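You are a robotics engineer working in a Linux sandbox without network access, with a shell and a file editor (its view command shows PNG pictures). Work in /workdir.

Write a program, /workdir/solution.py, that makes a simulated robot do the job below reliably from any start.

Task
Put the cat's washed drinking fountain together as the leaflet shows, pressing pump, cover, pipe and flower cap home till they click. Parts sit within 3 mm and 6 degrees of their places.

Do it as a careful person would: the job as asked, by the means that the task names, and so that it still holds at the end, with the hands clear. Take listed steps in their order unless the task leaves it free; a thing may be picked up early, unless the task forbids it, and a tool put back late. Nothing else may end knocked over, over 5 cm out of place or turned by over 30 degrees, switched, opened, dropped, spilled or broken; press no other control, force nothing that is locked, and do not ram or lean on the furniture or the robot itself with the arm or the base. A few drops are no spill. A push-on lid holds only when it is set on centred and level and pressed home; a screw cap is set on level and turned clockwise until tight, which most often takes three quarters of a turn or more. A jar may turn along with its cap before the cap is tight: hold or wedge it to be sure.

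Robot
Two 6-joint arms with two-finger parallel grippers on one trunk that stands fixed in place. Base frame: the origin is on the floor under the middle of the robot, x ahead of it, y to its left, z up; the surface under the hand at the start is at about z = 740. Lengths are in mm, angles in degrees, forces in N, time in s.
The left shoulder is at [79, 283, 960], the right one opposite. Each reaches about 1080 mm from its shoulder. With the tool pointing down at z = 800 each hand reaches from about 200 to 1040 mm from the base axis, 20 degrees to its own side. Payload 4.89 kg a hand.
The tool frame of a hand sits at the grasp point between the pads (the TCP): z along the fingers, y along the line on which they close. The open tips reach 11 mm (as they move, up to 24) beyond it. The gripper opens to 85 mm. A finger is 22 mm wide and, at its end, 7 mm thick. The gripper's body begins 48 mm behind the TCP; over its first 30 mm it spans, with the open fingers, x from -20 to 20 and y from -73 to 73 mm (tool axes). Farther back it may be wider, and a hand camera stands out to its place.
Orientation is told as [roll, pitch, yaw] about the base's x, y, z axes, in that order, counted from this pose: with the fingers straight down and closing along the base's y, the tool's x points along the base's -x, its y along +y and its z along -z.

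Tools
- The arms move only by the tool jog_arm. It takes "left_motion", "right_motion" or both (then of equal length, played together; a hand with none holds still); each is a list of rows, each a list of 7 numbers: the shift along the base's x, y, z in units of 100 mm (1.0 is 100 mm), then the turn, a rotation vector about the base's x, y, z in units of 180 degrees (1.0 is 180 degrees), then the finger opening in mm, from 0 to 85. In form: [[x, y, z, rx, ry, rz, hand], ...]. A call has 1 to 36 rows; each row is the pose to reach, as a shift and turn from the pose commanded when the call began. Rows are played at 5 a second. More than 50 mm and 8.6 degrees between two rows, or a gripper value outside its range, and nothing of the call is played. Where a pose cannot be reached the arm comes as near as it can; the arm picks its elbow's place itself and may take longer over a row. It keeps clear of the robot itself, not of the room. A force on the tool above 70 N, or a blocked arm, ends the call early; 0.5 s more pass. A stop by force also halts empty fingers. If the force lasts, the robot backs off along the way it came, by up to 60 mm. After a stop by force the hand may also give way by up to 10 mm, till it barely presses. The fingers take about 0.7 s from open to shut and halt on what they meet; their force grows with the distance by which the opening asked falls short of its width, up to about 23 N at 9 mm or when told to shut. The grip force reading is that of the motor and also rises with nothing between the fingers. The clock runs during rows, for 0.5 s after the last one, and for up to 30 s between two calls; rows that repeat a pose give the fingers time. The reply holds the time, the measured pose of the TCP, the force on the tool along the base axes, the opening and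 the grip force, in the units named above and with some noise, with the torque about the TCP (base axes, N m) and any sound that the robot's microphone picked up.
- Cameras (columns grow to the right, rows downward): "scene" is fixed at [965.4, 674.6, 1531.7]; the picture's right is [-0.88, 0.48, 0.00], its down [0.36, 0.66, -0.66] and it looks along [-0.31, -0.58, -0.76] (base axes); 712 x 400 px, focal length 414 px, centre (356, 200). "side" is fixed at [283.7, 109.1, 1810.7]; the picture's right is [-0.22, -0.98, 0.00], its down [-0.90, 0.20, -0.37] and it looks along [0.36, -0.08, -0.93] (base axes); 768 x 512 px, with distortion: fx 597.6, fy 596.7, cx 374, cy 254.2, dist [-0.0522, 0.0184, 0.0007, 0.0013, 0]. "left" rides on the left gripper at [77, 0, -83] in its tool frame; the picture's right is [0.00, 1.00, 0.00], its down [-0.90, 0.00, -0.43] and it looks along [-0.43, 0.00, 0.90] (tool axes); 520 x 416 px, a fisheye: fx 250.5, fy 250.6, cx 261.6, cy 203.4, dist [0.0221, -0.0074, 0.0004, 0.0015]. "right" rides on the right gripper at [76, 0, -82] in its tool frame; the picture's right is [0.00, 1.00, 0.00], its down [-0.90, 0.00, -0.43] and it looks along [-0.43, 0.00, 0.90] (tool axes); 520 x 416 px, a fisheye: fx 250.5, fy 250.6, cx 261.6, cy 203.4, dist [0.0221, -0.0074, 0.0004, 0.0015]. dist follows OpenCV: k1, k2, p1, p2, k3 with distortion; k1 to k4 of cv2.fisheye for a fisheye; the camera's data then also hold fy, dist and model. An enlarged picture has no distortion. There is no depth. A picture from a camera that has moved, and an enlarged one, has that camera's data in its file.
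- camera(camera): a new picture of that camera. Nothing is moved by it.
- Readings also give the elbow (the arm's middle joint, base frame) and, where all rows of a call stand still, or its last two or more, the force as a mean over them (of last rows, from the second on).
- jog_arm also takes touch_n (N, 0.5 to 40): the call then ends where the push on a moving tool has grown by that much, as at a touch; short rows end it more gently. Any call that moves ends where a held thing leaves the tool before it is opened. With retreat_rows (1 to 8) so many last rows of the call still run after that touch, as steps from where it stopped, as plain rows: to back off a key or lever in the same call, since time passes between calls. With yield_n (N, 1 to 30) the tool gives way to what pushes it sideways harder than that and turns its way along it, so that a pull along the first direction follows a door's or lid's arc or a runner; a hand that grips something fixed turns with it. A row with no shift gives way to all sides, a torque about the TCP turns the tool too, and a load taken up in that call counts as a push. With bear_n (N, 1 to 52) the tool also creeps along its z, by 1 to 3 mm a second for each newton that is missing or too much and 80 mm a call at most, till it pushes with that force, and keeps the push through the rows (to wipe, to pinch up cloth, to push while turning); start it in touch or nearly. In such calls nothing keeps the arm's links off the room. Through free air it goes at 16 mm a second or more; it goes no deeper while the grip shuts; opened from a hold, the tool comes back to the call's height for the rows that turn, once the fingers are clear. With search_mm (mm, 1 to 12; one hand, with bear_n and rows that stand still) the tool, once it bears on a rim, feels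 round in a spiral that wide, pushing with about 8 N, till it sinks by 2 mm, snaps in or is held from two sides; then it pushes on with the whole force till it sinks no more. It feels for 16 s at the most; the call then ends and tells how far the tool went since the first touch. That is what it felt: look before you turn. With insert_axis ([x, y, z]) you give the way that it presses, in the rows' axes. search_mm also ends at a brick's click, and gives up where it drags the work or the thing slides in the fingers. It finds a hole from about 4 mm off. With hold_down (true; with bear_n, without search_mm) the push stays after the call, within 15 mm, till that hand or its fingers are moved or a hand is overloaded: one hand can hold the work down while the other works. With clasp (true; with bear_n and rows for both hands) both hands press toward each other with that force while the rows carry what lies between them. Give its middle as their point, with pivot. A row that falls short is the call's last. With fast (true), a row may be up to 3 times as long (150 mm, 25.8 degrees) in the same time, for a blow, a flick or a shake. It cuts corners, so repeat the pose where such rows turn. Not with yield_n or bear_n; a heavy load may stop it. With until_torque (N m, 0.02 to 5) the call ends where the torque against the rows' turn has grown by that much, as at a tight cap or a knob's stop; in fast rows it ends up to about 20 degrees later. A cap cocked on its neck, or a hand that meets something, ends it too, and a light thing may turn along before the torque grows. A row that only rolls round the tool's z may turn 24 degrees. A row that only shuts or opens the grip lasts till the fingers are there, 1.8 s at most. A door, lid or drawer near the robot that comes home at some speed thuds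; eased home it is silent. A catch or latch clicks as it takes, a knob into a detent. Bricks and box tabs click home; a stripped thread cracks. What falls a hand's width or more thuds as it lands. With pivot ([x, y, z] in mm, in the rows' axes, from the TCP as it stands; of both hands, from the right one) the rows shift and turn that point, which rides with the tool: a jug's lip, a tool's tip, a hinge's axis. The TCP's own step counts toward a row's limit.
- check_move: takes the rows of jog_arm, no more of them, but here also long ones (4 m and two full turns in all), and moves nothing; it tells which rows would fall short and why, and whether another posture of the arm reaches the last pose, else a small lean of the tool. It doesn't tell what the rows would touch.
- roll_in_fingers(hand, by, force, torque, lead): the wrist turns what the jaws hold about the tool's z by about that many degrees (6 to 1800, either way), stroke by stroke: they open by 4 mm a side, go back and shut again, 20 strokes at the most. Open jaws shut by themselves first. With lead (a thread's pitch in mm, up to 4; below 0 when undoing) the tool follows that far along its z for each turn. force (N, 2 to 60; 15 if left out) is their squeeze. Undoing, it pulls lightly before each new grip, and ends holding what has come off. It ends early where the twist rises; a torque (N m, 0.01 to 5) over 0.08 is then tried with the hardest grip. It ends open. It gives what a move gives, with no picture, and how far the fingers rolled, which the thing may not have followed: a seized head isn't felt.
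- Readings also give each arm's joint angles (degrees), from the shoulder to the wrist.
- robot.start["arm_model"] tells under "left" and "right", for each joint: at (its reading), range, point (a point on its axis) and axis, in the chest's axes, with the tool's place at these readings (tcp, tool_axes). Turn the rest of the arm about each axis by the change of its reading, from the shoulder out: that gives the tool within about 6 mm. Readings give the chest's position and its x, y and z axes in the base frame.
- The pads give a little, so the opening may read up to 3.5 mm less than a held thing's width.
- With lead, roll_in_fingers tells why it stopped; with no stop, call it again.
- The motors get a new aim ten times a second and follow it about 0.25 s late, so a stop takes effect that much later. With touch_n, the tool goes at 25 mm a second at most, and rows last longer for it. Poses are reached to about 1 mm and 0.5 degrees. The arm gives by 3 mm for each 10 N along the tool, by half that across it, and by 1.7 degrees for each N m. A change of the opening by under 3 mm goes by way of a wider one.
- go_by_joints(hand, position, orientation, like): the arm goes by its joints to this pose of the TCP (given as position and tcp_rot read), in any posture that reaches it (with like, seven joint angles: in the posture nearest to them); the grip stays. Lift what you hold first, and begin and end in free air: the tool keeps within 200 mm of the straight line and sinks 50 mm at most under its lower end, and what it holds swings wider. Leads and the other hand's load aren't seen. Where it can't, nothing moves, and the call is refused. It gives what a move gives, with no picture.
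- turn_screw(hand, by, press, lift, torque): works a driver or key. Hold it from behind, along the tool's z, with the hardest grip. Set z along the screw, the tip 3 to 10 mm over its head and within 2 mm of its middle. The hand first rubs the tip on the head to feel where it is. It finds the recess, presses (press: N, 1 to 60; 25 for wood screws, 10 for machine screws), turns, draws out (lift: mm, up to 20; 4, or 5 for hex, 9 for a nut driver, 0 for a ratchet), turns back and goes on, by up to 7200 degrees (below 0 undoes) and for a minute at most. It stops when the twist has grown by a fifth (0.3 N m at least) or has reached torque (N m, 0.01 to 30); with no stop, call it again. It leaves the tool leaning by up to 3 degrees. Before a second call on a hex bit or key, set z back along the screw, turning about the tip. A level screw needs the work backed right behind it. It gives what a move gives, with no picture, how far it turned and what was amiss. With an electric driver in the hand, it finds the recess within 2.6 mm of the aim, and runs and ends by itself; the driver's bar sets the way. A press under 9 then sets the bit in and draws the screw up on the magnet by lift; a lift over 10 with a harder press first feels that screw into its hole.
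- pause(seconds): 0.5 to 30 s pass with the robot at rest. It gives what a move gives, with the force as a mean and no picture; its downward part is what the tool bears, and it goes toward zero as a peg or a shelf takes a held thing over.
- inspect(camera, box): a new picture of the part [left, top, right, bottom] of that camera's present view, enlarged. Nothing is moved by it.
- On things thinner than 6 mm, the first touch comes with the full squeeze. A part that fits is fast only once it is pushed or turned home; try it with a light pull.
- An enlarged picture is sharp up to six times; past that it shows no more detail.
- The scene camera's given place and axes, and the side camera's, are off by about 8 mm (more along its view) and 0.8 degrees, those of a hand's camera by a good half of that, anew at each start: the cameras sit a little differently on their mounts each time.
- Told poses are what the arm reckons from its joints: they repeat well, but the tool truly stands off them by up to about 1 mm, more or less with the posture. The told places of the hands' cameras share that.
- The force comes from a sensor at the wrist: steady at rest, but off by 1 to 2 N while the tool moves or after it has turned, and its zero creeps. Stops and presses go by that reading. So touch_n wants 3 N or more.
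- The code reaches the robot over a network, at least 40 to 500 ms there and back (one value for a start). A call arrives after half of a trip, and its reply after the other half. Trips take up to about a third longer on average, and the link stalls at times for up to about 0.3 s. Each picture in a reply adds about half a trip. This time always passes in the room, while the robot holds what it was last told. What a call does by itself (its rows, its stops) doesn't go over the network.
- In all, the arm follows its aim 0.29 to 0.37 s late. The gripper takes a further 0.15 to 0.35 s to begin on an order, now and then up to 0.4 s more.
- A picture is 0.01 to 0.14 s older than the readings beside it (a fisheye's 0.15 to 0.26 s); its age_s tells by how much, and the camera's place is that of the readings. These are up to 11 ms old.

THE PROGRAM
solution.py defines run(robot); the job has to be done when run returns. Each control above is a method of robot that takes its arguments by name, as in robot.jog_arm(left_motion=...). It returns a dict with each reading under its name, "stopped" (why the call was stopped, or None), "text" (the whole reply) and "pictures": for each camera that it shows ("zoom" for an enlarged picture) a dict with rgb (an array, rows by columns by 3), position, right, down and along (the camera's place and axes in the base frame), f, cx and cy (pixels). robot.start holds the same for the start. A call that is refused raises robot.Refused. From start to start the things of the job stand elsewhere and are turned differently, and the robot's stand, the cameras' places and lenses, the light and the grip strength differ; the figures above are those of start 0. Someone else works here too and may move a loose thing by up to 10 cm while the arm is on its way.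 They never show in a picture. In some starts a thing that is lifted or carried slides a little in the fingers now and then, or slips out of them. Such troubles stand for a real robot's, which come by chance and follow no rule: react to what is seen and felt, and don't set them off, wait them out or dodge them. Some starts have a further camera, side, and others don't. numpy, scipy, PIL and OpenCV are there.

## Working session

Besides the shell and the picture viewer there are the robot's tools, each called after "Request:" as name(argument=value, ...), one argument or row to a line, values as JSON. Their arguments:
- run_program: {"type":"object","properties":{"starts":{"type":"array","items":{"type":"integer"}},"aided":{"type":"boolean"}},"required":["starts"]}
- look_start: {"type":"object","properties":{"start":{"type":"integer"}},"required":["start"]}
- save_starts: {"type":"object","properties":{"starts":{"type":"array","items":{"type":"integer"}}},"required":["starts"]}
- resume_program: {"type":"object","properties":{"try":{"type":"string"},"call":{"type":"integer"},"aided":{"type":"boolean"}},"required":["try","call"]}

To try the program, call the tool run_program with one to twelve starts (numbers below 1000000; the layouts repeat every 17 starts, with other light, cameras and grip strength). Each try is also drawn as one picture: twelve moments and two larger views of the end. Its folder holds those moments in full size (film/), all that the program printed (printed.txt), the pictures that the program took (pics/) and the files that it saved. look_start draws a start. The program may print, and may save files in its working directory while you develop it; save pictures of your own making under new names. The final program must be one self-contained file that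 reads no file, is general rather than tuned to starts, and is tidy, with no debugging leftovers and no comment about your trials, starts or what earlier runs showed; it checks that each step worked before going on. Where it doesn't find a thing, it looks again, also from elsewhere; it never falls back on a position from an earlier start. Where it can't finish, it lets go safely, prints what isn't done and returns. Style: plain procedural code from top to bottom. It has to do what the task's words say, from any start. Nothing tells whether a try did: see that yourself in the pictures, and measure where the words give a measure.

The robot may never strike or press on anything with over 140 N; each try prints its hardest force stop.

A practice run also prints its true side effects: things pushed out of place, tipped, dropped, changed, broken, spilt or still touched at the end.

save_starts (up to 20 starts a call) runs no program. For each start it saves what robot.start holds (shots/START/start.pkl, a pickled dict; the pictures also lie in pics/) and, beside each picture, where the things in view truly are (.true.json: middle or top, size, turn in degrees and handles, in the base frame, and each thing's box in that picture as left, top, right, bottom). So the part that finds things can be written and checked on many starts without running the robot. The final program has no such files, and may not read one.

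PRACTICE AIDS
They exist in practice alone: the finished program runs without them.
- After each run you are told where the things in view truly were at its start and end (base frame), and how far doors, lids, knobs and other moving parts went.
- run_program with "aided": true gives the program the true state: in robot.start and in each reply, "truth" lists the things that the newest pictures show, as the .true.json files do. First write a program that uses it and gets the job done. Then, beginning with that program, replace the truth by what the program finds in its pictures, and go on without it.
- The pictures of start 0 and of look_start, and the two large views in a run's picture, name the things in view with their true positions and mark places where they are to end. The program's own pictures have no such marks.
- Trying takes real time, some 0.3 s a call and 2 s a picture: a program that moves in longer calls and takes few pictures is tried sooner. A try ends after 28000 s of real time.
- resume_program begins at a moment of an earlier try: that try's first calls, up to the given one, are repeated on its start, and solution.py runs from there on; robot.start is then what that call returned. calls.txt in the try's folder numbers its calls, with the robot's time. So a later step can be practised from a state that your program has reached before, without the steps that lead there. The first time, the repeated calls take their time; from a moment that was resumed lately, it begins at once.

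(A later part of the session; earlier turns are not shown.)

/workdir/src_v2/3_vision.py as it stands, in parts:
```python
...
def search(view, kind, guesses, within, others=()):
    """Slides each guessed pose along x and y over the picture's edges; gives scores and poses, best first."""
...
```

```bash
cd /workdir; python - <<'EOF'
import re,glob,numpy as np,collections
first=[];later=[];n=[]
for f in glob.glob('runs/041*/log.txt'):
    run=[]
    for l in open(f):
        m=re.search(r'settle \[(.*?)\] \[(.*?)\]',l)
        if m: run.append([np.linalg.norm(np.fromstring(m.group(i),sep=' ')) for i in (1,2)])
        elif run: first.append(run[0]); later+=run[1:]; n.append((len(run),run[-1][0])); run=[]
print('first',np.mean(first,0),'later',np.mean(later,0),np.percentile(np.array(later)[:,0],[25,50,75,95]))
n=np.array(n); print(collections.Counter(n[:,0]),np.percentile(n[:,1],[50,90,100]))
D=collections.defaultdict(list)
for f in glob.glob('runs/041*/log.txt'):
    for l in open(f):
        m=re.search(r'mate (\w+) ([\d.]+) \[(.*?)\]',l)
        if m: D[m.group(1)].append([float(m.group(2)),np.linalg.norm(np.fromstring(m.group(3),sep=' ')[:2])])
for k,a in D.items(): a=np.array(a); print(k,len(a),np.percentile(a[:,0],[0,10,50]).round(2),np.percentile(a[:,1],[50,90,100]).round(2))
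D=collections.defaultdict(list)
for f in glob.glob('runs/041*/log.txt'):
    for l in open(f):
        m=re.search(r'(held|loose|placed|sight|found) (\w+) ([\d.]+)',l)
        if m: D[m.group(1),m.group(2)].append(float(m.group(3)))
for k in sorted(D): print(k,len(D[k]),np.percentile(D[k],[0,10,50]).round(2),end=' | ')
EOF
```

```text
first [0.38036499 0.33909131] later [0.36744496 0.35976576] [0.21540659 0.35672062 0.49435058 0.74048627]
Counter({np.float64(3.0): 45, np.float64(2.0): 41, np.float64(1.0): 38, np.float64(4.0): 8, np.float64(5.0): 6, np.float64(6.0): 1}) [0.20615528 0.35555477 0.52430907]
motor 16 [0.72 0.75 0.82] [0.17 0.29 0.45]
cover 18 [0.73 0.73 0.78] [0.22 0.58 0.63]
pipe 48 [0.35 0.43 0.54] [0.34 0.94 1.23]
tray 32 [0.55 0.59 0.68] [0.27 0.76 1.5 ]
cap 7 [0.81 0.82 0.84] [0.29 0.7  0.8 ]
('found', 'cap') 23 [0.6  0.61 0.66] | ('found', 'collar') 23 [0.68 0.7  0.74] | ('found', 'cover') 9 [0.49 0.51 0.58] | ('found', 'impeller') 8 [0.41 0.44 0.54] | ('found', 'lid') 21 [0.62 0.67 0.71] | ('found', 'motor') 8 [0.48 0.48 0.58] | ('found', 'pipe') 9 [0.66 0.67 0.7 ] | ('found', 'pod') 33 [0.59 0.62 0.65] | ('found', 'ring') 23 [0.82 0.84 0.89] | ('found', 'sleeve') 9 [0.52 0.54 0.58] | ('found', 'tray') 10 [0.71 0.72 0.76] | ('held', 'cap') 16 [0.78 0.81 0.83] | ('held', 'collar') 16 [0.66 0.68 0.78] | ('held', 'cover') 16 [0.72 0.72 0.78] | ('held', 'impeller') 19 [0.61 0.7  0.72] | ('held', 'lid') 20 [0.62 0.64 0.68] | ('held', 'motor') 16 [0.66 0.71 0.78] | ('held', 'pipe') 16 [0.53 0.54 0.59] | ('held', 'pod') 66 [0.26 0.4  0.68] | ('held', 'ring') 17 [0.64 0.64 0.66] | ('held', 'sleeve') 17 [0.71 0.76 0.79] | ('held', 'tray') 20 [0.54 0.62 0.68] | ('loose', 'cap') 14 [0.82 0.84 0.87] | ('loose', 'collar') 18 [0.66 0.74 0.79] | ('loose', 'cover') 16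 [0.6  0.66 0.7 ] | ('loose', 'impeller') 18 [0.54 0.66 0.72] | ('loose', 'lid') 18 [0.64 0.67 0.76] | ('loose', 'motor') 16 [0.69 0.72 0.8 ] | ('loose', 'pipe') 16 [0.67 0.68 0.72] | ('loose', 'pod') 70 [0.03 0.62 0.7 ] | ('loose', 'ring') 16 [0.67 0.72 0.82] | ('loose', 'sleeve') 16 [0.75 0.77 0.82] | ('loose', 'tray') 22 [0.09 0.67 0.72] | ('placed', 'cap') 7 [0.8  0.82 0.86] | ('placed', 'collar') 7 [0.56 0.59 0.66] | ('placed', 'cover') 8 [0.73 0.75 0.84] | ('placed', 'impeller') 8 [0.71 0.72 0.74] | ('placed', 'lid') 8 [0.7  0.75 0.79] | ('placed', 'motor') 8 [0.76 0.82 0.86] | ('placed', 'pipe') 8 [0.6  0.61 0.68] | ('placed', 'pod') 26 [0.58 0.61 0.68] | ('placed', 'ring') 10 [0.65 0.66 0.7 ] | ('placed', 'sleeve') 8 [0.74 0.78 0.81] | ('placed', 'tray') 9 [0.58 0.6  0.68] | ('sight', 'bowl') 100 [0.42 0.49 0.56] | ('sight', 'lid') 29 [0.54 0.6  0.68] | 
```

```bash
cd /workdir; f() { grep -v "checkpoint" runs/041_start$1/log.txt | sed 's/@[-0-9.,]*//g' | awk -v a=$2 -v b=$3 '{n=substr($1,2)+0} n>=a && n<=b' | cut -c1-${4:-180}; }; grep -n "SETBACK" runs/041_start6/log.txt; f 6 600 900 | grep -v "truth\|settle\|sight\|mate\|found" | grep "pod\|ring\|SETB" | head -70; grep -l "" runs/041_start6/s*held.jpg | wc -l
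```

```text
163:[313 512s] SETBACK the pod doesn't show in the fingers
186:[323 527s] SETBACK the pod doesn't show in the fingers
210:[334 545s] SETBACK the pod doesn't show in the fingers
257:[389 640s] SETBACK the pod doesn't show in the fingers
281:[400 657s] SETBACK the pod doesn't show in the fingers
305:[411 675s] SETBACK the pod doesn't show in the fingers
420:[631 1066s] SETBACK the pod isn't where it was
546:[838 1381s] SETBACK the ring isn't in its place
[627 1059s] plan pod left 13.4 lean 0 pitch 0 59.8
[629 1064s] loose pod 0.76 [539.23 -73.68 752.79] 0.0
[631 1066s] loose pod 0.03 [543.44 -79.94 754.04] 0.0
[631 1066s] SETBACK the pod isn't where it was
[650 1086s] plan pod right 12.8 lean 2 pitch 0 59.8
[652 1097s] loose pod 0.65 [ 453.79 -102.8   753.29] 0.0
[654 1099s] loose pod 0.75 [ 453.98 -102.18  752.99] 0.0
[657 1106s] gripped pod 45.1 37.5 miss [-0.36 -0.02 -0.03]
[660 1109s] held pod 0.67 [-0.69 -1.24 28.4 ] moved [-0.35 -1.26  0.49] [ 0.74 -0.3   0.  ]
[669 1124s] held pod 0.63 [-0.74 -1.26 28.52] moved [-0.06 -0.02  0.12] [-0.09 -0.02 -0.  ]
[669 1124s] lined up pod [ 0.32 -0.2   6.14] 0.2
[678 1137s] ease pod 1:0.0/0.0/0.0 2:0.1/0.1/0.0 3:0.3/0.2/-0.2 4:0.2/-0.1/0.0 5:-0.0/0.1/0.1 6:0.1/-0.2/0.1 7:0.3/-0.2/0.0 8:-0.0/-0.1/-0.4 
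[678 1137s] down pod [ 0.32 -0.3   1.54]
[682 1143s] placed pod 0.71 [ 0.05 -0.21 -0.53] 0.3 0
[682 1143s] plan pod right 13.9 lean 1 pitch 0 59.8
[684 1147s] loose pod 0.71 [583.78   5.14 753.32] 0.0
[686 1149s] loose pod 0.74 [583.97   5.85 753.43] 0.0
[689 1156s] gripped pod 45.6 37.9 miss [0.24 0.46 0.03]
[692 1160s] held pod 0.64 [-0.4  -1.22 28.65] moved [-1.   -1.39  0.68] [ 0.45 -0.14 -0.  ]
[699 1170s] held pod 0.65 [-0.41 -1.21 28.63] moved [-0.01  0.01 -0.02] [ 0.01 -0.09 -0.  ]
[699 1170s] lined up pod [ 0.14 -0.02  6.07] 0.2
[708 1183s] ease pod 1:0.0/0.0/0.0 2:-0.0/0.1/-0.1 3:0.2/0.4/0.3 4:0.2/0.4/0.1 5:0.2/0.4/0.3 6:0.1/-0.2/0.4 7:0.0/-0.1/0.5 8:-0.0/-0.2/0.4 
[708 1183s] down pod [ 0.34 -0.12  1.87]
[712 1189s] placed pod 0.7 [-0.88 -0.54 -0.31] 0.2 0
[712 1189s] plan pod right 14.3 lean 1 pitch 0 59.8
[714 1193s] loose pod 0.78 [590.98 -51.87 753.89] 0.0
[716 1195s] loose pod 0.76 [591.04 -52.05 753.66] 0.0
[719 1202s] gripped pod 45.6 37.6 miss [ 0.18 -0.06  0.5 ]
[722 1206s] held pod 0.66 [ 0.8  -1.14 29.6 ] moved [ 0.52 -1.19  1.16] [-0.13 -0.46 -0.  ]
[730 1218s] held pod 0.54 [ 0.74 -1.18 29.67] moved [-0.06 -0.04  0.07] [-0.   -0.03  0.  ]
[730 1218s] lined up pod [0.67 0.05 5.67] 0.2
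[739 1231s] ease pod 1:0.0/0.0/0.0 2:0.0/0.1/-0.1 3:0.0/0.3/0.3 4:-0.2/0.2/0.5 5:0.2/-0.0/0.4 6:0.1/0.1/0.4 7:-0.1/-0.1/0.5 8:-0.3/0.0/0.9 
[739 1231s] down pod [0.27 0.25 2.27]
[743 1237s] placed pod 0.69 [0.06 0.15 0.05] 0.5 0
[804 1330s] plan ring right 7.9 lean 0 pitch 0 40
[806 1333s] loose ring 0.91 [ 426.94 -370.97  752.98] 0.0
[808 1335s] loose ring 0.82 [ 427.17 -370.17  753.31] 0.1
[811 1342s] gripped ring 25.9 38.1 miss [ 0.25 -0.16 -0.18]
[814 1346s] held ring 0.66 [ 1.09 -1.2  28.51] moved [ 0.79 -1.16  0.72] [ 0.41 -0.19  0.  ]
[822 1357s] held ring 0.67 [ 1.02 -1.21 27.78] moved [-0.07 -0.01 -0.73] [ 0.04 -0.01  0.  ]
[822 1357s] lined up ring [ 0.09 -0.    6.63] 0.0
[830 1368s] ease ring 1:0.0/0.0/0.0 2:-0.0/0.1/0.2 3:-0.1/-0.1/0.1 4:-0.3/0.2/-0.0 5:-0.3/0.1/-0.3 6:-0.1/0.1/-0.2 7:-0.1/-0.2/-0.2 
[830 1368s] down ring [-0.31  0.1  19.93]
[834 1374s] placed ring 0.74 [ 0.46  0.31 -0.82] 0.2 12.2
[836 1376s] placed ring 0.8 [ 0.52 -0.17 -0.93] 0.2 12.2
[838 1381s] placed ring 0.76 [ 0.26 -0.08  0.11] 0.3 12.3
[838 1381s] SETBACK the ring isn't in its place
[841 1386s] plan ring right 18.3 lean 0 pitch 0 40
[843 1389s] loose ring 0.67 [ 684.54 -126.69  859.19] 0.0
[845 1392s] loose ring 0.67 [ 684.49 -126.66  858.97] 0.1
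[848 1399s] gripped ring 25.3 38.0 miss [ 0.23  0.26 -0.14]
[851 1402s] held ring 0.72 [-0.71 -1.18 28.39] moved [-1.11 -1.22  0.66] [ 0.05 -0.36 -0.  ]
[858 1409s] held ring 0.74 [-0.76 -1.12 28.46] moved [-0.05  0.06  0.07] [-0.1  -0.03 -0.  ]
[858 1409s] lined up ring [0.2  0.1  5.92] 0.3
[866 1420s] ease ring 1:0.0/0.0/0.0 2:-0.0/0.0/0.0 3:0.1/0.0/-0.1 4:-0.1/0.4/-0.2 5:-0.3/0.2/-0.2 6:-0.1/-0.1/0.1 7:-0.1/-0.1/-0.1 
[866 1420s] down ring [-0.04  0.08 19.82]
[870 1426s] placed ring 0.69 [ 0.56  0.88 -0.98] 0.3 -0.9
57
```

```bash
cd /workdir; ls; wc -l src/*; cat tools/build.sh
```

```text
exp
pics
runs
shots
solution.py
src
src_v1
src_v2
start0
tools
v
  105 src/1_geometry.py
  162 src/2_shapes.py
  305 src/3_vision.py
  129 src/4_find.py
  228 src/5_motion.py
  190 src/6_plan.py
  489 src/7_work.py
   56 src/base.py
   55 src/collect1.py
   41 src/collect2.py
   75 src/hooks.py
 1835 total
#!/bin/bash
# build.sh [final | path/to/checkpoint.pkl]
cd /workdir
if [ "$1" = final ]; then python tools/final.py; exit; fi
cat src/[1-9]_*.py src/hooks.py > solution.py
if [ -n "$1" ]; then echo "_RESUME = '$(base64 -w0 $1)'" >> solution.py; fi
python -c "import ast;ast.parse(open('/workdir/solution.py').read())"
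```

```bash
cd /workdir; cat src/1_geometry.py src/2_shapes.py
```

```text
"""Puts the cat's drinking fountain together in the order of its leaflet.

Every part is known by its edges. Fitting those edges to enlarged pictures of the hand cameras
gives the pose of a part on the table, in the fingers and in the fountain.
Lengths are in mm, angles in degrees, forces in N; a pose is a 4 x 4 matrix.
"""
import re

import cv2
import numpy as np
from scipy import ndimage
from scipy.spatial.transform import Rotation

HANDS = ("left", "right")
UP = np.array([0.0, 0.0, 1.0])
DOWN_AXES = np.diag([-1.0, 1.0, -1.0])
TABLE_Z = 740.0
TRAVEL_Z = TABLE_Z + 200
BOARD_SIZE = np.array([790.0, 310.0, 12.0])


# ---------------------------------------------------------------- geometry

def unit(vectors):
    vectors = np.asarray(vectors, float)
    return vectors / np.maximum(np.linalg.norm(vectors, axis=-1, keepdims=True), 1e-12)


def wrap(angle, period=360.0):
    return (angle + period / 2) % period - period / 2


def heading(vector):
    return np.degrees(np.arctan2(vector[1], vector[0]))


def toward(angle):
    return np.array([np.cos(np.radians(angle)), np.sin(np.radians(angle)), 0.0])


def angle_between(a, b):
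    return np.degrees(np.arccos(np.clip(unit(a) @ unit(b), -1, 1)))


def turn(vector):
    return cv2.Rodrigues(np.radians(np.asarray(vector, float)))[0]


def turn_vector(axes):
    return Rotation.from_matrix(axes).as_rotvec(degrees=True)


def swing(start, end):
    """The shortest turn that takes one direction into another."""
    side = np.cross(start, end)
    if np.linalg.norm(side) < 1e-9:
        side = np.cross(start, [0.6, 0.8, 0.1])
    return unit(side) * angle_between(start, end)


def frame(position=(0, 0, 0), axes=np.eye(3)):
    pose = np.eye(4)
    pose[:3, :3], pose[:3, 3] = axes, position
    return pose


def inverse(pose):
    return frame(-pose[:3, :3].T @ pose[:3, 3], pose[:3, :3].T)


def carry(pose, points):
    return np.asarray(points, float) @ pose[:3, :3].T + pose[:3, 3]


def shifted(pose, shift):
    return frame(pose[:3, 3] + shift, pose[:3, :3])


def turned_about(pose, point, vector):
    axes = turn(vector)
    return frame(point - axes @ point, axes) @ pose


def tilt_of(pose):
    return angle_between(pose[:3, 2], UP)


def standing(position, like):
    """An upright pose with the spin of another."""
    return frame(position, turn(swing(like[:3, 2], UP)) @ like[:3, :3])


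def tool_axes(yaw, lean=(0, 0, 0)):
    return turn(lean) @ turn([0, 0, yaw]) @ DOWN_AXES


def yaw_and_lean(tool):
    lean = swing(UP, -tool[:3, 2])
    return heading(-turn(-lean) @ tool[:3, 0]), lean


def grid(xs, ys, z):
    x, y = np.meshgrid(xs, ys)
    return np.stack([x, y, np.full(x.shape, float(z))], -1)


# ---------------------------------------------------------------- the parts

def circle(radius, z, count, centre=(0, 0)):
    """Points and tangents, side by side, round a level circle."""
    a = (np.arange(count) + 0.5) * 2 * np.pi / count
    return np.column_stack([centre[0] + radius * np.cos(a), centre[1] + radius * np.sin(a),
                            0 * a + z, -np.sin(a), np.cos(a), 0 * a])


def trace(corners, spacing):
    """Points and tangents along a chain of straight lines."""
    rows = []
    for a, b in zip(np.array(corners[:-1], float), np.array(corners[1:], float)):
        count = max(1, round(np.linalg.norm(b - a) / spacing))
        rows += [np.r_[a + (b - a) * (i + 0.5) / count, unit(b - a)] for i in range(count)]
    return np.array(rows)


def all_round(edges, count):
    turns = [turn([0, 0, 360 * i / count]).T for i in range(count)]
    return np.vstack([np.hstack([edges[:, :3] @ t, edges[:, 3:] @ t]) for t in turns])


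def blade(half):
    """The outline of a leaf or petal, from one half of it."""
    return trace([(x, y, 2.0) for x, y in half] + [(x, -y, 2.0) for x, y in half[::-1]], 2.0)


def shape(profile, hue=None, marks=np.zeros((0, 6)), period=0, unseen=()):
    """A turned part: (radius, height) corners from below, round the outside and in at the top.

    Marks are edges that aren't round; they repeat every period degrees. A coloured part has
    a hue: the least and greatest angle and the least saturation.
    """
    profile = np.array(profile, float)
    rings = [circle(r, z, int(np.clip(r * 4, 24, 90)))
             for r, z in dict.fromkeys(map(tuple, profile)) if r > 0 and (r, z) not in unseen]
    edges = np.vstack(rings + [marks])
    walls = [circle(r, z, int(4 + 1.3 * r)) for r, _, z, *_ in trace([(r, 0, z) for r, z in profile], 4.5)]
    return {"profile": profile, "edges": edges, "skin": np.vstack(walls + [edges])[:, :3], "hue": hue,
            "period": period, "radius": np.hypot(edges[:, 0], edges[:, 1]).max(), "height": profile[:, 1].max()}


POCKET_RADIUS = 45.8
POCKET_DOTS = [(0, 0)] + [8 * toward(a)[:2] for a in range(0, 360, 60)] \
    + [16 * toward(a)[:2] for a in range(0, 360, 30)]
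POCKET = np.vstack([circle(1.75, 3.2, 4, (x, y + POCKET_RADIUS)) for x, y in POCKET_DOTS]
                   + [circle(26.3, 8.0, 30, (0, POCKET_RADIUS))])
VANE = np.vstack([trace([(2.85, 0.76, 25.7), (10.75, 0.76, 25.7), (10.75, -0.76, 25.7), (2.85, -0.76, 25.7)], 1.3),
                  trace([(10.75, 0.76, 19.2), (10.75, 0.76, 25.7)], 2.2),
                  trace([(10.75, -0.76, 19.2), (10.75, -0.76, 25.7)], 2.2)])
LEAF = blade([(12.4, 4.45), (21.75, 9.1), (30.2, 9.95), (37.05, 6), (39.9, 1.05)])
PETAL = blade([(12.35, 4), (20.35, 7.85), (27.55, 8.5), (33.55, 5.1), (35.95, 1.05)])
HUB = [(10.4, 0), (13, 0), (13, 13.85), (9.5, 13.85), (9.5, 0.9), (10.4, 0)]

SHAPES = {
    "bowl": shape([(0, 0), (83.4, 0), (84.85, 2.2), (84.85, 69.9), (83.45, 72), (81.65, 72), (80.25, 70.1),
                   (80.25, 50.1), (73.75, 50.1), (73.75, 47.5), (80.25, 47.5), (80.25, 6.1), (23.9, 6.1),
                   (23.9, 9.8), (21.6, 9.8), (20.4, 8.0), (20.4, 6.1), (0, 6.1)]),
    "motor": shape([(0, 0), (19, 0), (19.95, 1), (19.95, 22), (16.55, 22), (16.55, 25), (15.55, 26), (8, 26),
                    (7, 25), (7, 8), (0, 8)], unseen=[(7, 8)]),
    "impeller": shape([(0, 0), (6.1, 0), (6.47, 0.4), (6.47, 18.2), (11, 18.2), (11, 19.2), (2.85, 19.2),
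                       (2.85, 25.65), (0, 25.65)], (8, 42, 0.56), all_round(VANE, 8), 45, unseen=[(2.85, 19.2)]),
    "cover": shape([(3.4, 14), (17, 14), (17, 0), (19.95, 0), (19.95, 15.1), (19.15, 16), (5.8, 16),
                    (5.8, 25.95), (4.8, 26.95), (3.4, 26.95), (3.4, 14)]),
    "sleeve": shape([(22.35, 0), (28.35, 0), (29.35, 1), (29.35, 29), (28.35, 30), (22.35, 30), (20.85, 28.5),
                     (20.85, 1.4), (22.35, 0)], (205, 245, 0.36)),
    "pipe": shape([(6.9, 0), (8.2, 0), (9, 0.9), (9, 83.1), (8.2, 84), (6.9, 84), (6.03, 83.1), (6.03, 0.9),
                   (6.9, 0)]),
    "tray": shape([(10.5, 0), (78, 0), (79, 1), (79, 10), (75.8, 10), (75.8, 3), (13.95, 3), (13.95, 18.2),
                   (13.2, 19), (9.63, 19), (9.63, 0.9), (10.5, 0)], None, all_round(POCKET, 3), 120,
                  unseen=[(75.8, 3)]),
    "pod": shape([(0, 0), (22.1, 0), (22.9, 0.8), (22.9, 14.2), (22.1, 15), (18.7, 15), (0, 15)]),
    "lid": shape([(10.5, 0), (79.5, 0), (79.5, 5), (85.7, 5), (85.7, 12.9), (82.5, 12.9), (82.5, 8), (14.95, 8),
                  (14.95, 24.9), (13.95, 25.9), (9.58, 25.9), (9.58, 0.9), (10.5, 0)], None,
                 all_round(circle(2.4, 8.1, 8, (67.6, 0)), 24), 15),
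    "collar": shape(HUB, (78, 150, 0.22), all_round(LEAF, 3), 120, unseen=[(13, 0)]),
    "ring": shape(HUB, None, all_round(PETAL, 6), 60, unseen=[(13, 0)]),
    "cap": shape([(0, 9), (9.3, 9), (9.3, 0), (13, 0), (13, 10.95), (10.5, 14), (2.4, 15.6), (0, 15.6)],
                 (40, 68, 0.45)),
    "peg": shape([(0, 0), (5.5, 0), (5.5, 19), (0, 19)]),
}
REVERSIBLE = ("sleeve", "pipe")
KEYED = ("tray", "lid", "collar", "ring")
WEAKEST_FIRST = ("cover", "pipe", "motor", "cap")
ORDER = ("motor", "impeller", "cover", "sleeve", "pipe", "tray", "pod", "pod", "pod", "lid", "collar", "ring", "cap")


def middle_of(kind, pose):
    return carry(pose, [0, 0, SHAPES[kind]["height"] / 2])


def span_of(kind):
    """The radius of the ball that holds a part."""
    return np.hypot(SHAPES[kind]["radius"], SHAPES[kind]["height"] / 2)


def hidden_by(profile, points, eye):
    """Which points a turned part hides from the eye; all in the part's frame."""
    start, (dr, dz) = profile[:-1], np.diff(profile, axis=0).T
    rays = unit(eye - points)
    rise = np.where(abs(rays[:, 2:]) < 1e-4, 1e-4, rays[:, 2:])
    t0, t1 = (start[:, 1] - points[:, 2:]) / rise, dz / rise
    x0, y0 = points[:, :1] + t0 * rays[:, :1], points[:, 1:2] + t0 * rays[:, 1:2]
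    x1, y1 = t1 * rays[:, :1], t1 * rays[:, 1:2]
    a = x1 * x1 + y1 * y1 - dr * dr
    b = x0 * x1 + y0 * y1 - start[:, 0] * dr
    c = x0 * x0 + y0 * y0 - start[:, 0] ** 2
    a = np.where(abs(a) < 1e-9, 1e-9, a)
    real = b * b - a * c > 0
    root = np.sqrt(np.where(real, b * b - a * c, 0))
    hidden = np.zeros(len(points), bool)
    for s in ((-b - root) / a, (-b + root) / a):
        hidden |= (real & (s >= 0) & (s <= 1) & (t0 + s * t1 > 0.3)).any(1)
    return hidden


def outline(kind, eye, every=1):
    """The edges of a part that show from the eye, with the flanks of its outer walls."""
    profile, edges = SHAPES[kind]["profile"], [SHAPES[kind]["edges"]]
    distance = np.hypot(eye[0], eye[1])
    for (r0, z0), (r1, z1) in zip(profile[:-1], profile[1:]):
        if r0 == r1 and z1 - z0 > 5 and distance > r0 + 1:
            z = np.linspace(z0 + 1, z1 - 1, int(min((z1 - z0) / 1.2, 40)))
            for side in (-1, 1):
                x, y, _ = r0 * toward(heading(eye) + side * np.degrees(np.arccos(r0 / distance)))
                edges.append(np.column_stack([0 * z + x, 0 * z + y, z, 0 * z, 0 * z, 0 * z + 1]))
    edges = np.vstack(edges)[::every]
    return edges[~hidden_by(profile, edges[:, :3], eye)]


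# ---------------------------------------------------------------- the hand

def tip_reach(opening):
    """How far the fingertips reach beyond the TCP; they swing on an arc."""
    return np.sqrt(57.15 ** 2 - (opening / 2 - 4.9) ** 2) - 32.6


def hand_boxes(opening):
    """Fingers, knuckles and body as boxes (lowest and highest corner) in the tool frame."""
    tip, half = tip_reach(opening), opening / 2
    right = np.array([[(-11, half, tip - 19), (11, half + 7.5, tip)],
                      [(-11, half, tip - 38), (11, half + 13, tip - 19)],
                      [(-19.5, half + 3, -60), (19.5, half + 31, tip - 40)]])
    left = right[:, ::-1] * [1, -1, 1]
    left[:, :, [0, 2]] = right[:, :, [0, 2]]
    body = np.array([[(-20, -42, -78), (20, 42, -48)], [(-40, -42, -150), (40, 42, -78)]])
    return np.concatenate([right, left, body])


def hidden_by_hand(opening, points, eye):
    """Which points the hand hides from its own camera; all in the tool frame."""
    rays = points - eye
    rays = np.where(abs(rays) < 1e-6, 1e-6, rays)
    hidden = np.zeros(points.shape[:-1], bool)
    for low, high in hand_boxes(opening):
        a, b = (low - 0.8 - eye) / rays, (high + 0.8 - eye) / rays
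        enters, leaves = np.minimum(a, b).max(-1), np.maximum(a, b).min(-1)
        hidden |= (enters < leaves) & (enters > 0) & (enters < 1)
    return hidden
```

```bash
cd /workdir; cat src/3_vision.py
```

```text
# ---------------------------------------------------------------- pictures

def told_camera(picture):
    axes = np.column_stack([picture["right"], picture["down"], picture["along"]])
    return frame(picture["position"], Rotation.from_matrix(axes).as_matrix())


def new_view(picture, camera, tool=None, opening=None):
    """A picture with its camera's pose and, for a hand camera, the hand that stands in its way."""
    return {"picture": picture, "camera": camera, "tool": tool, "opening": opening, "fields": {},
            "image": cv2.GaussianBlur(picture["rgb"].astype(np.float32), (0, 0), 0.7)}


def lens_pixels(picture, local):
    x, y, z = np.moveaxis(local, -1, 0)
    r = np.maximum(np.hypot(x, y), 1e-9)
    fisheye = picture.get("model") == "fisheye"
    t = np.arctan2(r, z) if fisheye else r / np.maximum(z, 0.2 * r)
    terms = picture.get("dist", ())[:4 if fisheye else 2]
    scale = t * (1 + sum(k * np.minimum(t, 1.3) ** (2 * i + 2) for i, k in enumerate(terms))) / r
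    return np.stack([picture["cx"] + picture["f"] * x * scale,
                     picture["cy"] + picture.get("fy", picture["f"]) * y * scale], -1)


def pixels(view, points):
    return lens_pixels(view["picture"], carry(inverse(view["camera"]), points))


def pixel_size(view, point):
    return np.linalg.norm(point - view["camera"][:3, 3]) / view["picture"]["f"]


def in_sight(view, points):
    """Which points lie in the picture and clear of the hand."""
    picture, uv = view["picture"], pixels(view, points)
    seen = ((uv > 3) & (uv < np.array(picture["rgb"].shape[1::-1]) - 3)).all(-1)
    if picture.get("model") == "fisheye":
        seen &= np.linalg.norm(uv - [picture["cx"], picture["cy"]], axis=-1) < 1.05 * picture["f"]
    if view["tool"] is not None:
        back = inverse(view["tool"])
        seen &= ~hidden_by_hand(view["opening"], carry(back, points), carry(back, view["camera"][:3, 3]))
    return seen


def sample(image, uv):
    at = (uv - 0.5).astype(np.float32)
    return cv2.remap(image, at[..., 0], at[..., 1], cv2.INTER_LINEAR, borderMode=cv2.BORDER_REPLICATE)


def from_above(view, points):
    """The picture laid out on a grid of points, and where it shows them."""
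    return sample(view["image"], pixels(view, points)), in_sight(view, points)


def edge_field(image, floor=1.5):
    """Sharp edges as complex numbers: strength up to one, at twice the angle of their normal."""
    gx, gy = cv2.Sobel(image, cv2.CV_32F, 1, 0) / 8, cv2.Sobel(image, cv2.CV_32F, 0, 1) / 8
    field = (gx * gx - gy * gy).mean(-1) + 2j * (gx * gy).mean(-1)
    slope = np.sqrt(abs(field))
    ridge = np.maximum(slope - cv2.GaussianBlur(slope, (0, 0), 2.0) - 0.2, 0)
    return field / (abs(field) + 1e-6) * ridge / (ridge + floor)


def blurred(field, sigma):
    return cv2.GaussianBlur(field.real, (0, 0), sigma) + 1j * cv2.GaussianBlur(field.imag, (0, 0), sigma)


def shown_edges(view, kind, pose, others=(), every=1):
    """A part's visible edge points (its own frame), their pixels and their normals in the picture."""
    eye = view["camera"][:3, 3]
    edges = outline(kind, carry(inverse(pose), eye), every)
    points = carry(pose, edges[:, :3])
    seen = in_sight(view, points)
    for other, other_pose in others:
        back = inverse(other_pose)
        seen &= ~hidden_by(SHAPES[other]["profile"], carry(back, points), carry(back, eye))
    share, edges, uv = seen.sum() / max(len(seen), 1), edges[seen], pixels(view, points[seen])
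    cells = np.floor(uv * pixel_size(view, pose[:3, 3]) / (0.9 * every ** 0.5)) @ [1, 10000]
    apart = np.unique(cells, return_index=True)[1]
    edges, uv = edges[apart], uv[apart]
    along = unit(pixels(view, carry(pose, edges[:, :3] + 0.05 * edges[:, 3:])) - uv)
    return edges[:, :3], uv, along[:, ::-1] * [-1, 1], share


def nearest_edges(view, uv, normals, reach):
    """For each pixel: how far along its normal a like-running edge lies, and how clear that is."""
    steps = np.arange(-int(reach) - 2.0, int(reach) + 3.0)
    line = uv[:, None] + steps[:, None] * normals[:, None]
    aside = 1.5 * normals[:, None, ::-1] * [-1, 1]
    before, centre, after = (sample(view["image"], line + k * aside) for k in (-1, 0, 1))
    mean = (before + centre + after) / 3
    slope = np.linalg.norm(mean[:, 2:] - mean[:, :-2], axis=2) / 3.46
    crosswise = np.linalg.norm(after - before, axis=2)[:, 2:-2] / 5.2
    peak = slope[:, 1:-1]
    clear = (peak >= slope[:, :-2]) & (peak > slope[:, 2:]) & (peak > 1.3) & (crosswise < 0.4 * peak + 0.4)
    strength = np.where(clear, peak / (peak + 2.5), 0)
    best = (strength ** 2 * np.exp(-1.4 * (steps[2:-2] / reach) ** 2)).argmax(1)
    rows = np.arange(len(uv))
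    a, b, c = (slope[rows, best + k] for k in range(3))
    offset = steps[best + 2] + np.clip(0.5 * (a - c) / np.minimum(a - 2 * b + c, -1e-6), -1, 1)
    return offset, strength[rows, best]


def solve(misses, values, weights, scale, spreads):
    """Robust least squares for values that are expected within their spreads of zero."""
    now = misses(values)
    slopes = np.column_stack([(misses(values + 1e-3 * e) - now) / 1e-3 for e in np.eye(len(values))])
    prior, step = 1 / np.square(spreads), np.zeros(len(values))
    for _ in range(4):
        trust = weights / (1 + ((now + slopes @ step) / scale) ** 2) / scale ** 2
        step = -np.linalg.solve(slopes.T @ (slopes * trust[:, None]) + np.diag(prior),
                                slopes.T @ (trust * now) + prior * values)
    return values + step


def matches(view, kind, pose, reach, others=()):
    """Pairs a part's edge points with the picture's edges within reach (pixels)."""
    points, uv, normals, _ = shown_edges(view, kind, pose, others)
    if len(points) < 12:
        return np.zeros((0, 3)), np.zeros((0, 2)), np.zeros((0, 2)), np.zeros(0)
    offset, strength = nearest_edges(view, uv, normals, reach)
    return points, uv + offset[:, None] * normals, normals, strength


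def refine(view, kind, pose, spreads, reaches, others=(), values=np.zeros(6)):
    """Pulls a pose onto the picture's edges. Spreads: shift along and turn about x, y and z."""
    middle = middle_of(kind, pose)

    def moved(v):
        return shifted(turned_about(pose, middle, v[3:]), v[:3])

    for reach in reaches:
        reach = max(reach / pixel_size(view, middle), 1.6)
        points, found, normals, strength = matches(view, kind, moved(values), reach, others)
        if strength.sum() < 5:
            break
        values = solve(lambda v: ((pixels(view, carry(moved(v), points)) - found) * normals).sum(1),
                       values, strength * min(1, 60 / strength.sum()), reach / 3, spreads)
    return moved(values)


def support(view, kind, pose, others=()):
    """The share of a part's edges that the picture bears out, from 0 to 1."""
    points, uv, normals, share = shown_edges(view, kind, pose, others)
    if len(points) < 12:
        return 0.0
    near = max(0.2 / pixel_size(view, pose[:3, 3]), 0.7)
    offset, strength = nearest_edges(view, uv, normals, 1.5 * near)
    return np.mean(np.sqrt(strength) * np.exp(-0.5 * (offset / near) ** 2)) * min(1, share / 0.3)


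def edges_at(view, grain, point):
    """The view's edge field with pixels of about that size, and by how much it is shrunk."""
    shrink = max(1, round(grain / pixel_size(view, point)))
    if shrink not in view["fields"]:
        small = cv2.resize(view["image"], None, fx=1 / shrink, fy=1 / shrink, interpolation=cv2.INTER_AREA)
        view["fields"][shrink] = blurred(edge_field(small), 1.0).astype(np.complex64)
    return view["fields"][shrink], shrink


def search(view, kind, guesses, within, others=()):
    """Slides each guessed pose along x and y over the picture's edges; gives scores and poses, best first."""
    centre = middle_of(kind, guesses[0])
    field, shrink = edges_at(view, np.clip(span_of(kind) / 40, 0.5, 1.5), centre)
    pad = int(within / pixel_size(view, centre) / shrink) + 1
    windows = np.lib.stride_tricks.sliding_window_view(np.pad(field, pad + 1), (2 * pad + 1,) * 2)
    flat = np.eye(3)[:2]
    per_mm = pixels(view, centre + flat) - pixels(view, centre)
    found = []
    for guess in guesses:
        _, uv, normals, share = shown_edges(view, kind, guess, others, every=3)
        if len(uv) < 8:
            continue
        column, row = (uv / shrink).astype(int).T + 1
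        phase = ((normals[:, 0] - 1j * normals[:, 1]) ** 2).astype(np.complex64)
        score = np.tensordot(phase, windows[row, column], 1).real / len(uv) * min(1, share / 0.5)
        best = np.array(np.unravel_index(score.argmax(), score.shape))[::-1]
        found.append((score.max(), shifted(guess, np.linalg.solve(per_mm.T, (best - pad) * shrink) @ flat)))
    return sorted(found, key=lambda fit: -fit[0])


def snap(view, kind, pose, spreads, others=()):
    pose = refine(view, kind, pose, spreads, (2.0, 1.5, 1.1, 0.8, 0.5, 0.35, 0.35), others)
    return support(view, kind, pose, others), pose


def polish(view, kind, fit, spreads, others=()):
    """Hops out of a fit that has caught on a neighbour of the right edge."""
    for _ in range(3):
        start = fit
        sight = middle_of(kind, fit[1]) - view["camera"][:3, 3]
        hops = [sight / SHAPES[kind]["radius"], view["camera"][:3, 0], view["camera"][:3, 1]]
        for hop in hops + [-h for h in hops]:
            pose = refine(view, kind, start[1], spreads, (0.7, 0.7, 0.5, 0.35), others, np.r_[1.2 * hop, 0, 0, 0])
            fit = max(fit, (support(view, kind, pose, others), pose), key=lambda f: f[0])
        if fit[0] < start[0] + 0.02:
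            break
    return fit


def best_fit(view, kind, guesses, within, spreads, others=()):
    """Searches round the guesses and refines; gives the support and the pose."""
    rough = [pose for _, pose in search(view, kind, guesses, within, others)[:4]]
    fits = [snap(view, kind, pose, spreads, others) for pose in guesses[:1] + rough]
    return polish(view, kind, max(fits, key=lambda fit: fit[0]), spreads, others)


def fit_mount(views, bowl):
    """From views of the bowl: how a hand camera stands off its told pose, and the bowl's pose."""
    told = [view["camera"] for view in views]
    spreads = np.r_[[5] * 3, [0.5] * 3, [20] * 3, [0.25] * (3 * len(views))]

    def bowl_in(v, i):
        true = told[i] @ frame(v[:3], turn(v[3:6]))
        return told[i] @ inverse(true) @ shifted(bowl, v[6:9] + v[9 + 3 * i:12 + 3 * i])

    def misses(v):
        return np.concatenate([((pixels(views[i], carry(bowl_in(v, i), points)) - found) * normals).sum(1)
                               for i, (points, found, normals, _) in enumerate(pairs)])

    values = np.zeros(len(spreads))
    pairs = [matches(view, "bowl", view["bowl"], 2) for view in views]
    for scale in (30, 8, 2, 1, 0.6, 0.6, 0.5, 0.5):
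        values = solve(misses, values, 0.2 * np.concatenate([pair[3] for pair in pairs]), scale, spreads)
        if scale <= 2:
            pairs = [matches(view, "bowl", bowl_in(values, i), 3 * scale) for i, view in enumerate(views)]
    quality = min(support(view, "bowl", bowl_in(values, i)) for i, view in enumerate(views))
    return frame(values[:3], turn(values[3:6])), shifted(bowl, values[6:9]), quality


def tealness(rgb):
    r, g, b = np.moveaxis(rgb, -1, 0)
    return np.clip((np.minimum(g, b + 10) - r) / (g + 20) * 5 - 0.2, 0, 1) * (b < 1.35 * g + 10)


def bowl_places(views):
    """Where a teal disc of the bowl's size shows in the views, the likeliest first."""
    points = grid(np.arange(150, 1200, 6.0), np.arange(-900, 900, 6.0), TABLE_Z + 55)
    radius = np.linalg.norm(grid(*[np.arange(-126, 127, 6.0)] * 2, 0), axis=-1)
    disc, rim = radius < 80, (radius > 100) & (radius < 125)
    score = np.zeros(points.shape[:2], np.float32)
    for view in views:
        image, seen = from_above(view, points)
        teal = (tealness(image) * seen).astype(np.float32)
        score += np.maximum(cv2.filter2D(teal, -1, disc / disc.sum() - rim / rim.sum()), 0)
    peaks = (score == ndimage.maximum_filter(score, 21)) & (score > 0.1)
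    return [np.r_[p[:2], TABLE_Z + BOARD_SIZE[2]] for p in points[peaks][np.argsort(-score[peaks])][:3]]


def fit_board(views, bowl):
    """The grey board under the bowl on the wooden table: x to its right end, y to its back."""
    cell = 4.0
    steps = np.arange(-680, 681, cell)
    points = grid(bowl[0, 3] + steps, bowl[1, 3] + steps, bowl[2, 3])
    wood, count = np.zeros(points.shape[:2]), np.zeros(points.shape[:2])
    for view in views:
        image, seen = from_above(view, points)
        warmth = (image[..., 0] - image[..., 2]) / (image.sum(-1) + 30)
        near = seen & (np.linalg.norm(points - bowl[:3, 3], axis=-1) < 150) & (tealness(image) < 0.1)
        if near.sum() > 100:
            wood += seen * np.clip((warmth - np.percentile(warmth[near], 35)) / 0.04 - 1, -1, 1)
            count += seen
    wood = (wood / np.maximum(count, 1)).astype(np.float32)
    offsets = grid(*[np.arange(-448, 449, cell)] * 2, 0)

    def placed(yaw):
        outside = (abs(offsets @ turn([0, 0, yaw]))[..., :2] - BOARD_SIZE[:2] / 2).max(-1)
        strips = (np.sign(outside) * (abs(outside) < 16)).astype(np.float32)
        score = cv2.matchTemplate(wood, strips, cv2.TM_CCORR) / abs(strips).sum()
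        row, column = np.array(np.unravel_index(score.argmax(), score.shape)) + len(offsets) // 2
        return score.max(), yaw, points[row, column]

    rough = max(map(placed, np.arange(0, 180, 3.0)), key=lambda p: p[0])
    score, yaw, centre = max(map(placed, rough[1] + np.arange(-2, 2.1, 0.25)), key=lambda p: p[0])
    if toward(yaw + 90) @ centre < 0:
        yaw += 180
    return score, frame(centre, turn([0, 0, wrap(yaw)]))


def refine_board(views, board):
    """Pulls the board's outline onto the edges in sharper views."""
    x, y, _ = BOARD_SIZE / 2
    rim = trace([(x, y, 0), (-x, y, 0), (-x, -y, 0), (x, -y, 0), (x, y, 0)], 6.0)
    outward = np.cross(rim[:, 3:], UP)

    def moved(v):
        return board @ frame([v[0], v[1], 0], turn([0, 0, v[2]]))

    values = np.zeros(3)
    for reach in (9, 5, 3):
        pairs = []
        for view in views:
            flank = ((carry(inverse(board), view["camera"][:3, 3]) - rim[:, :3]) * outward).sum(1) > 0
            points = rim[:, :3] - np.outer(flank, UP) * BOARD_SIZE[2]
            seen = in_sight(view, carry(moved(values), points))
            if seen.sum() > 8:
                uv, ahead = (pixels(view, carry(moved(values), points + k * rim[:, 3:])[seen]) for k in (0, 1))
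                normals = unit(ahead - uv)[:, ::-1] * [-1, 1]
                offset, strength = nearest_edges(view, uv, normals, reach / pixel_size(view, view["aim"]))
                pairs.append((view, points[seen], uv + offset[:, None] * normals, normals, strength))
        values = solve(lambda v: np.concatenate([((pixels(view, carry(moved(v), points)) - found) * normals).sum(1)
                                                 for view, points, found, normals, _ in pairs]),
                       values, np.concatenate([pair[4] for pair in pairs]), reach / 2, (8, 8, 1))
    return moved(values)
```

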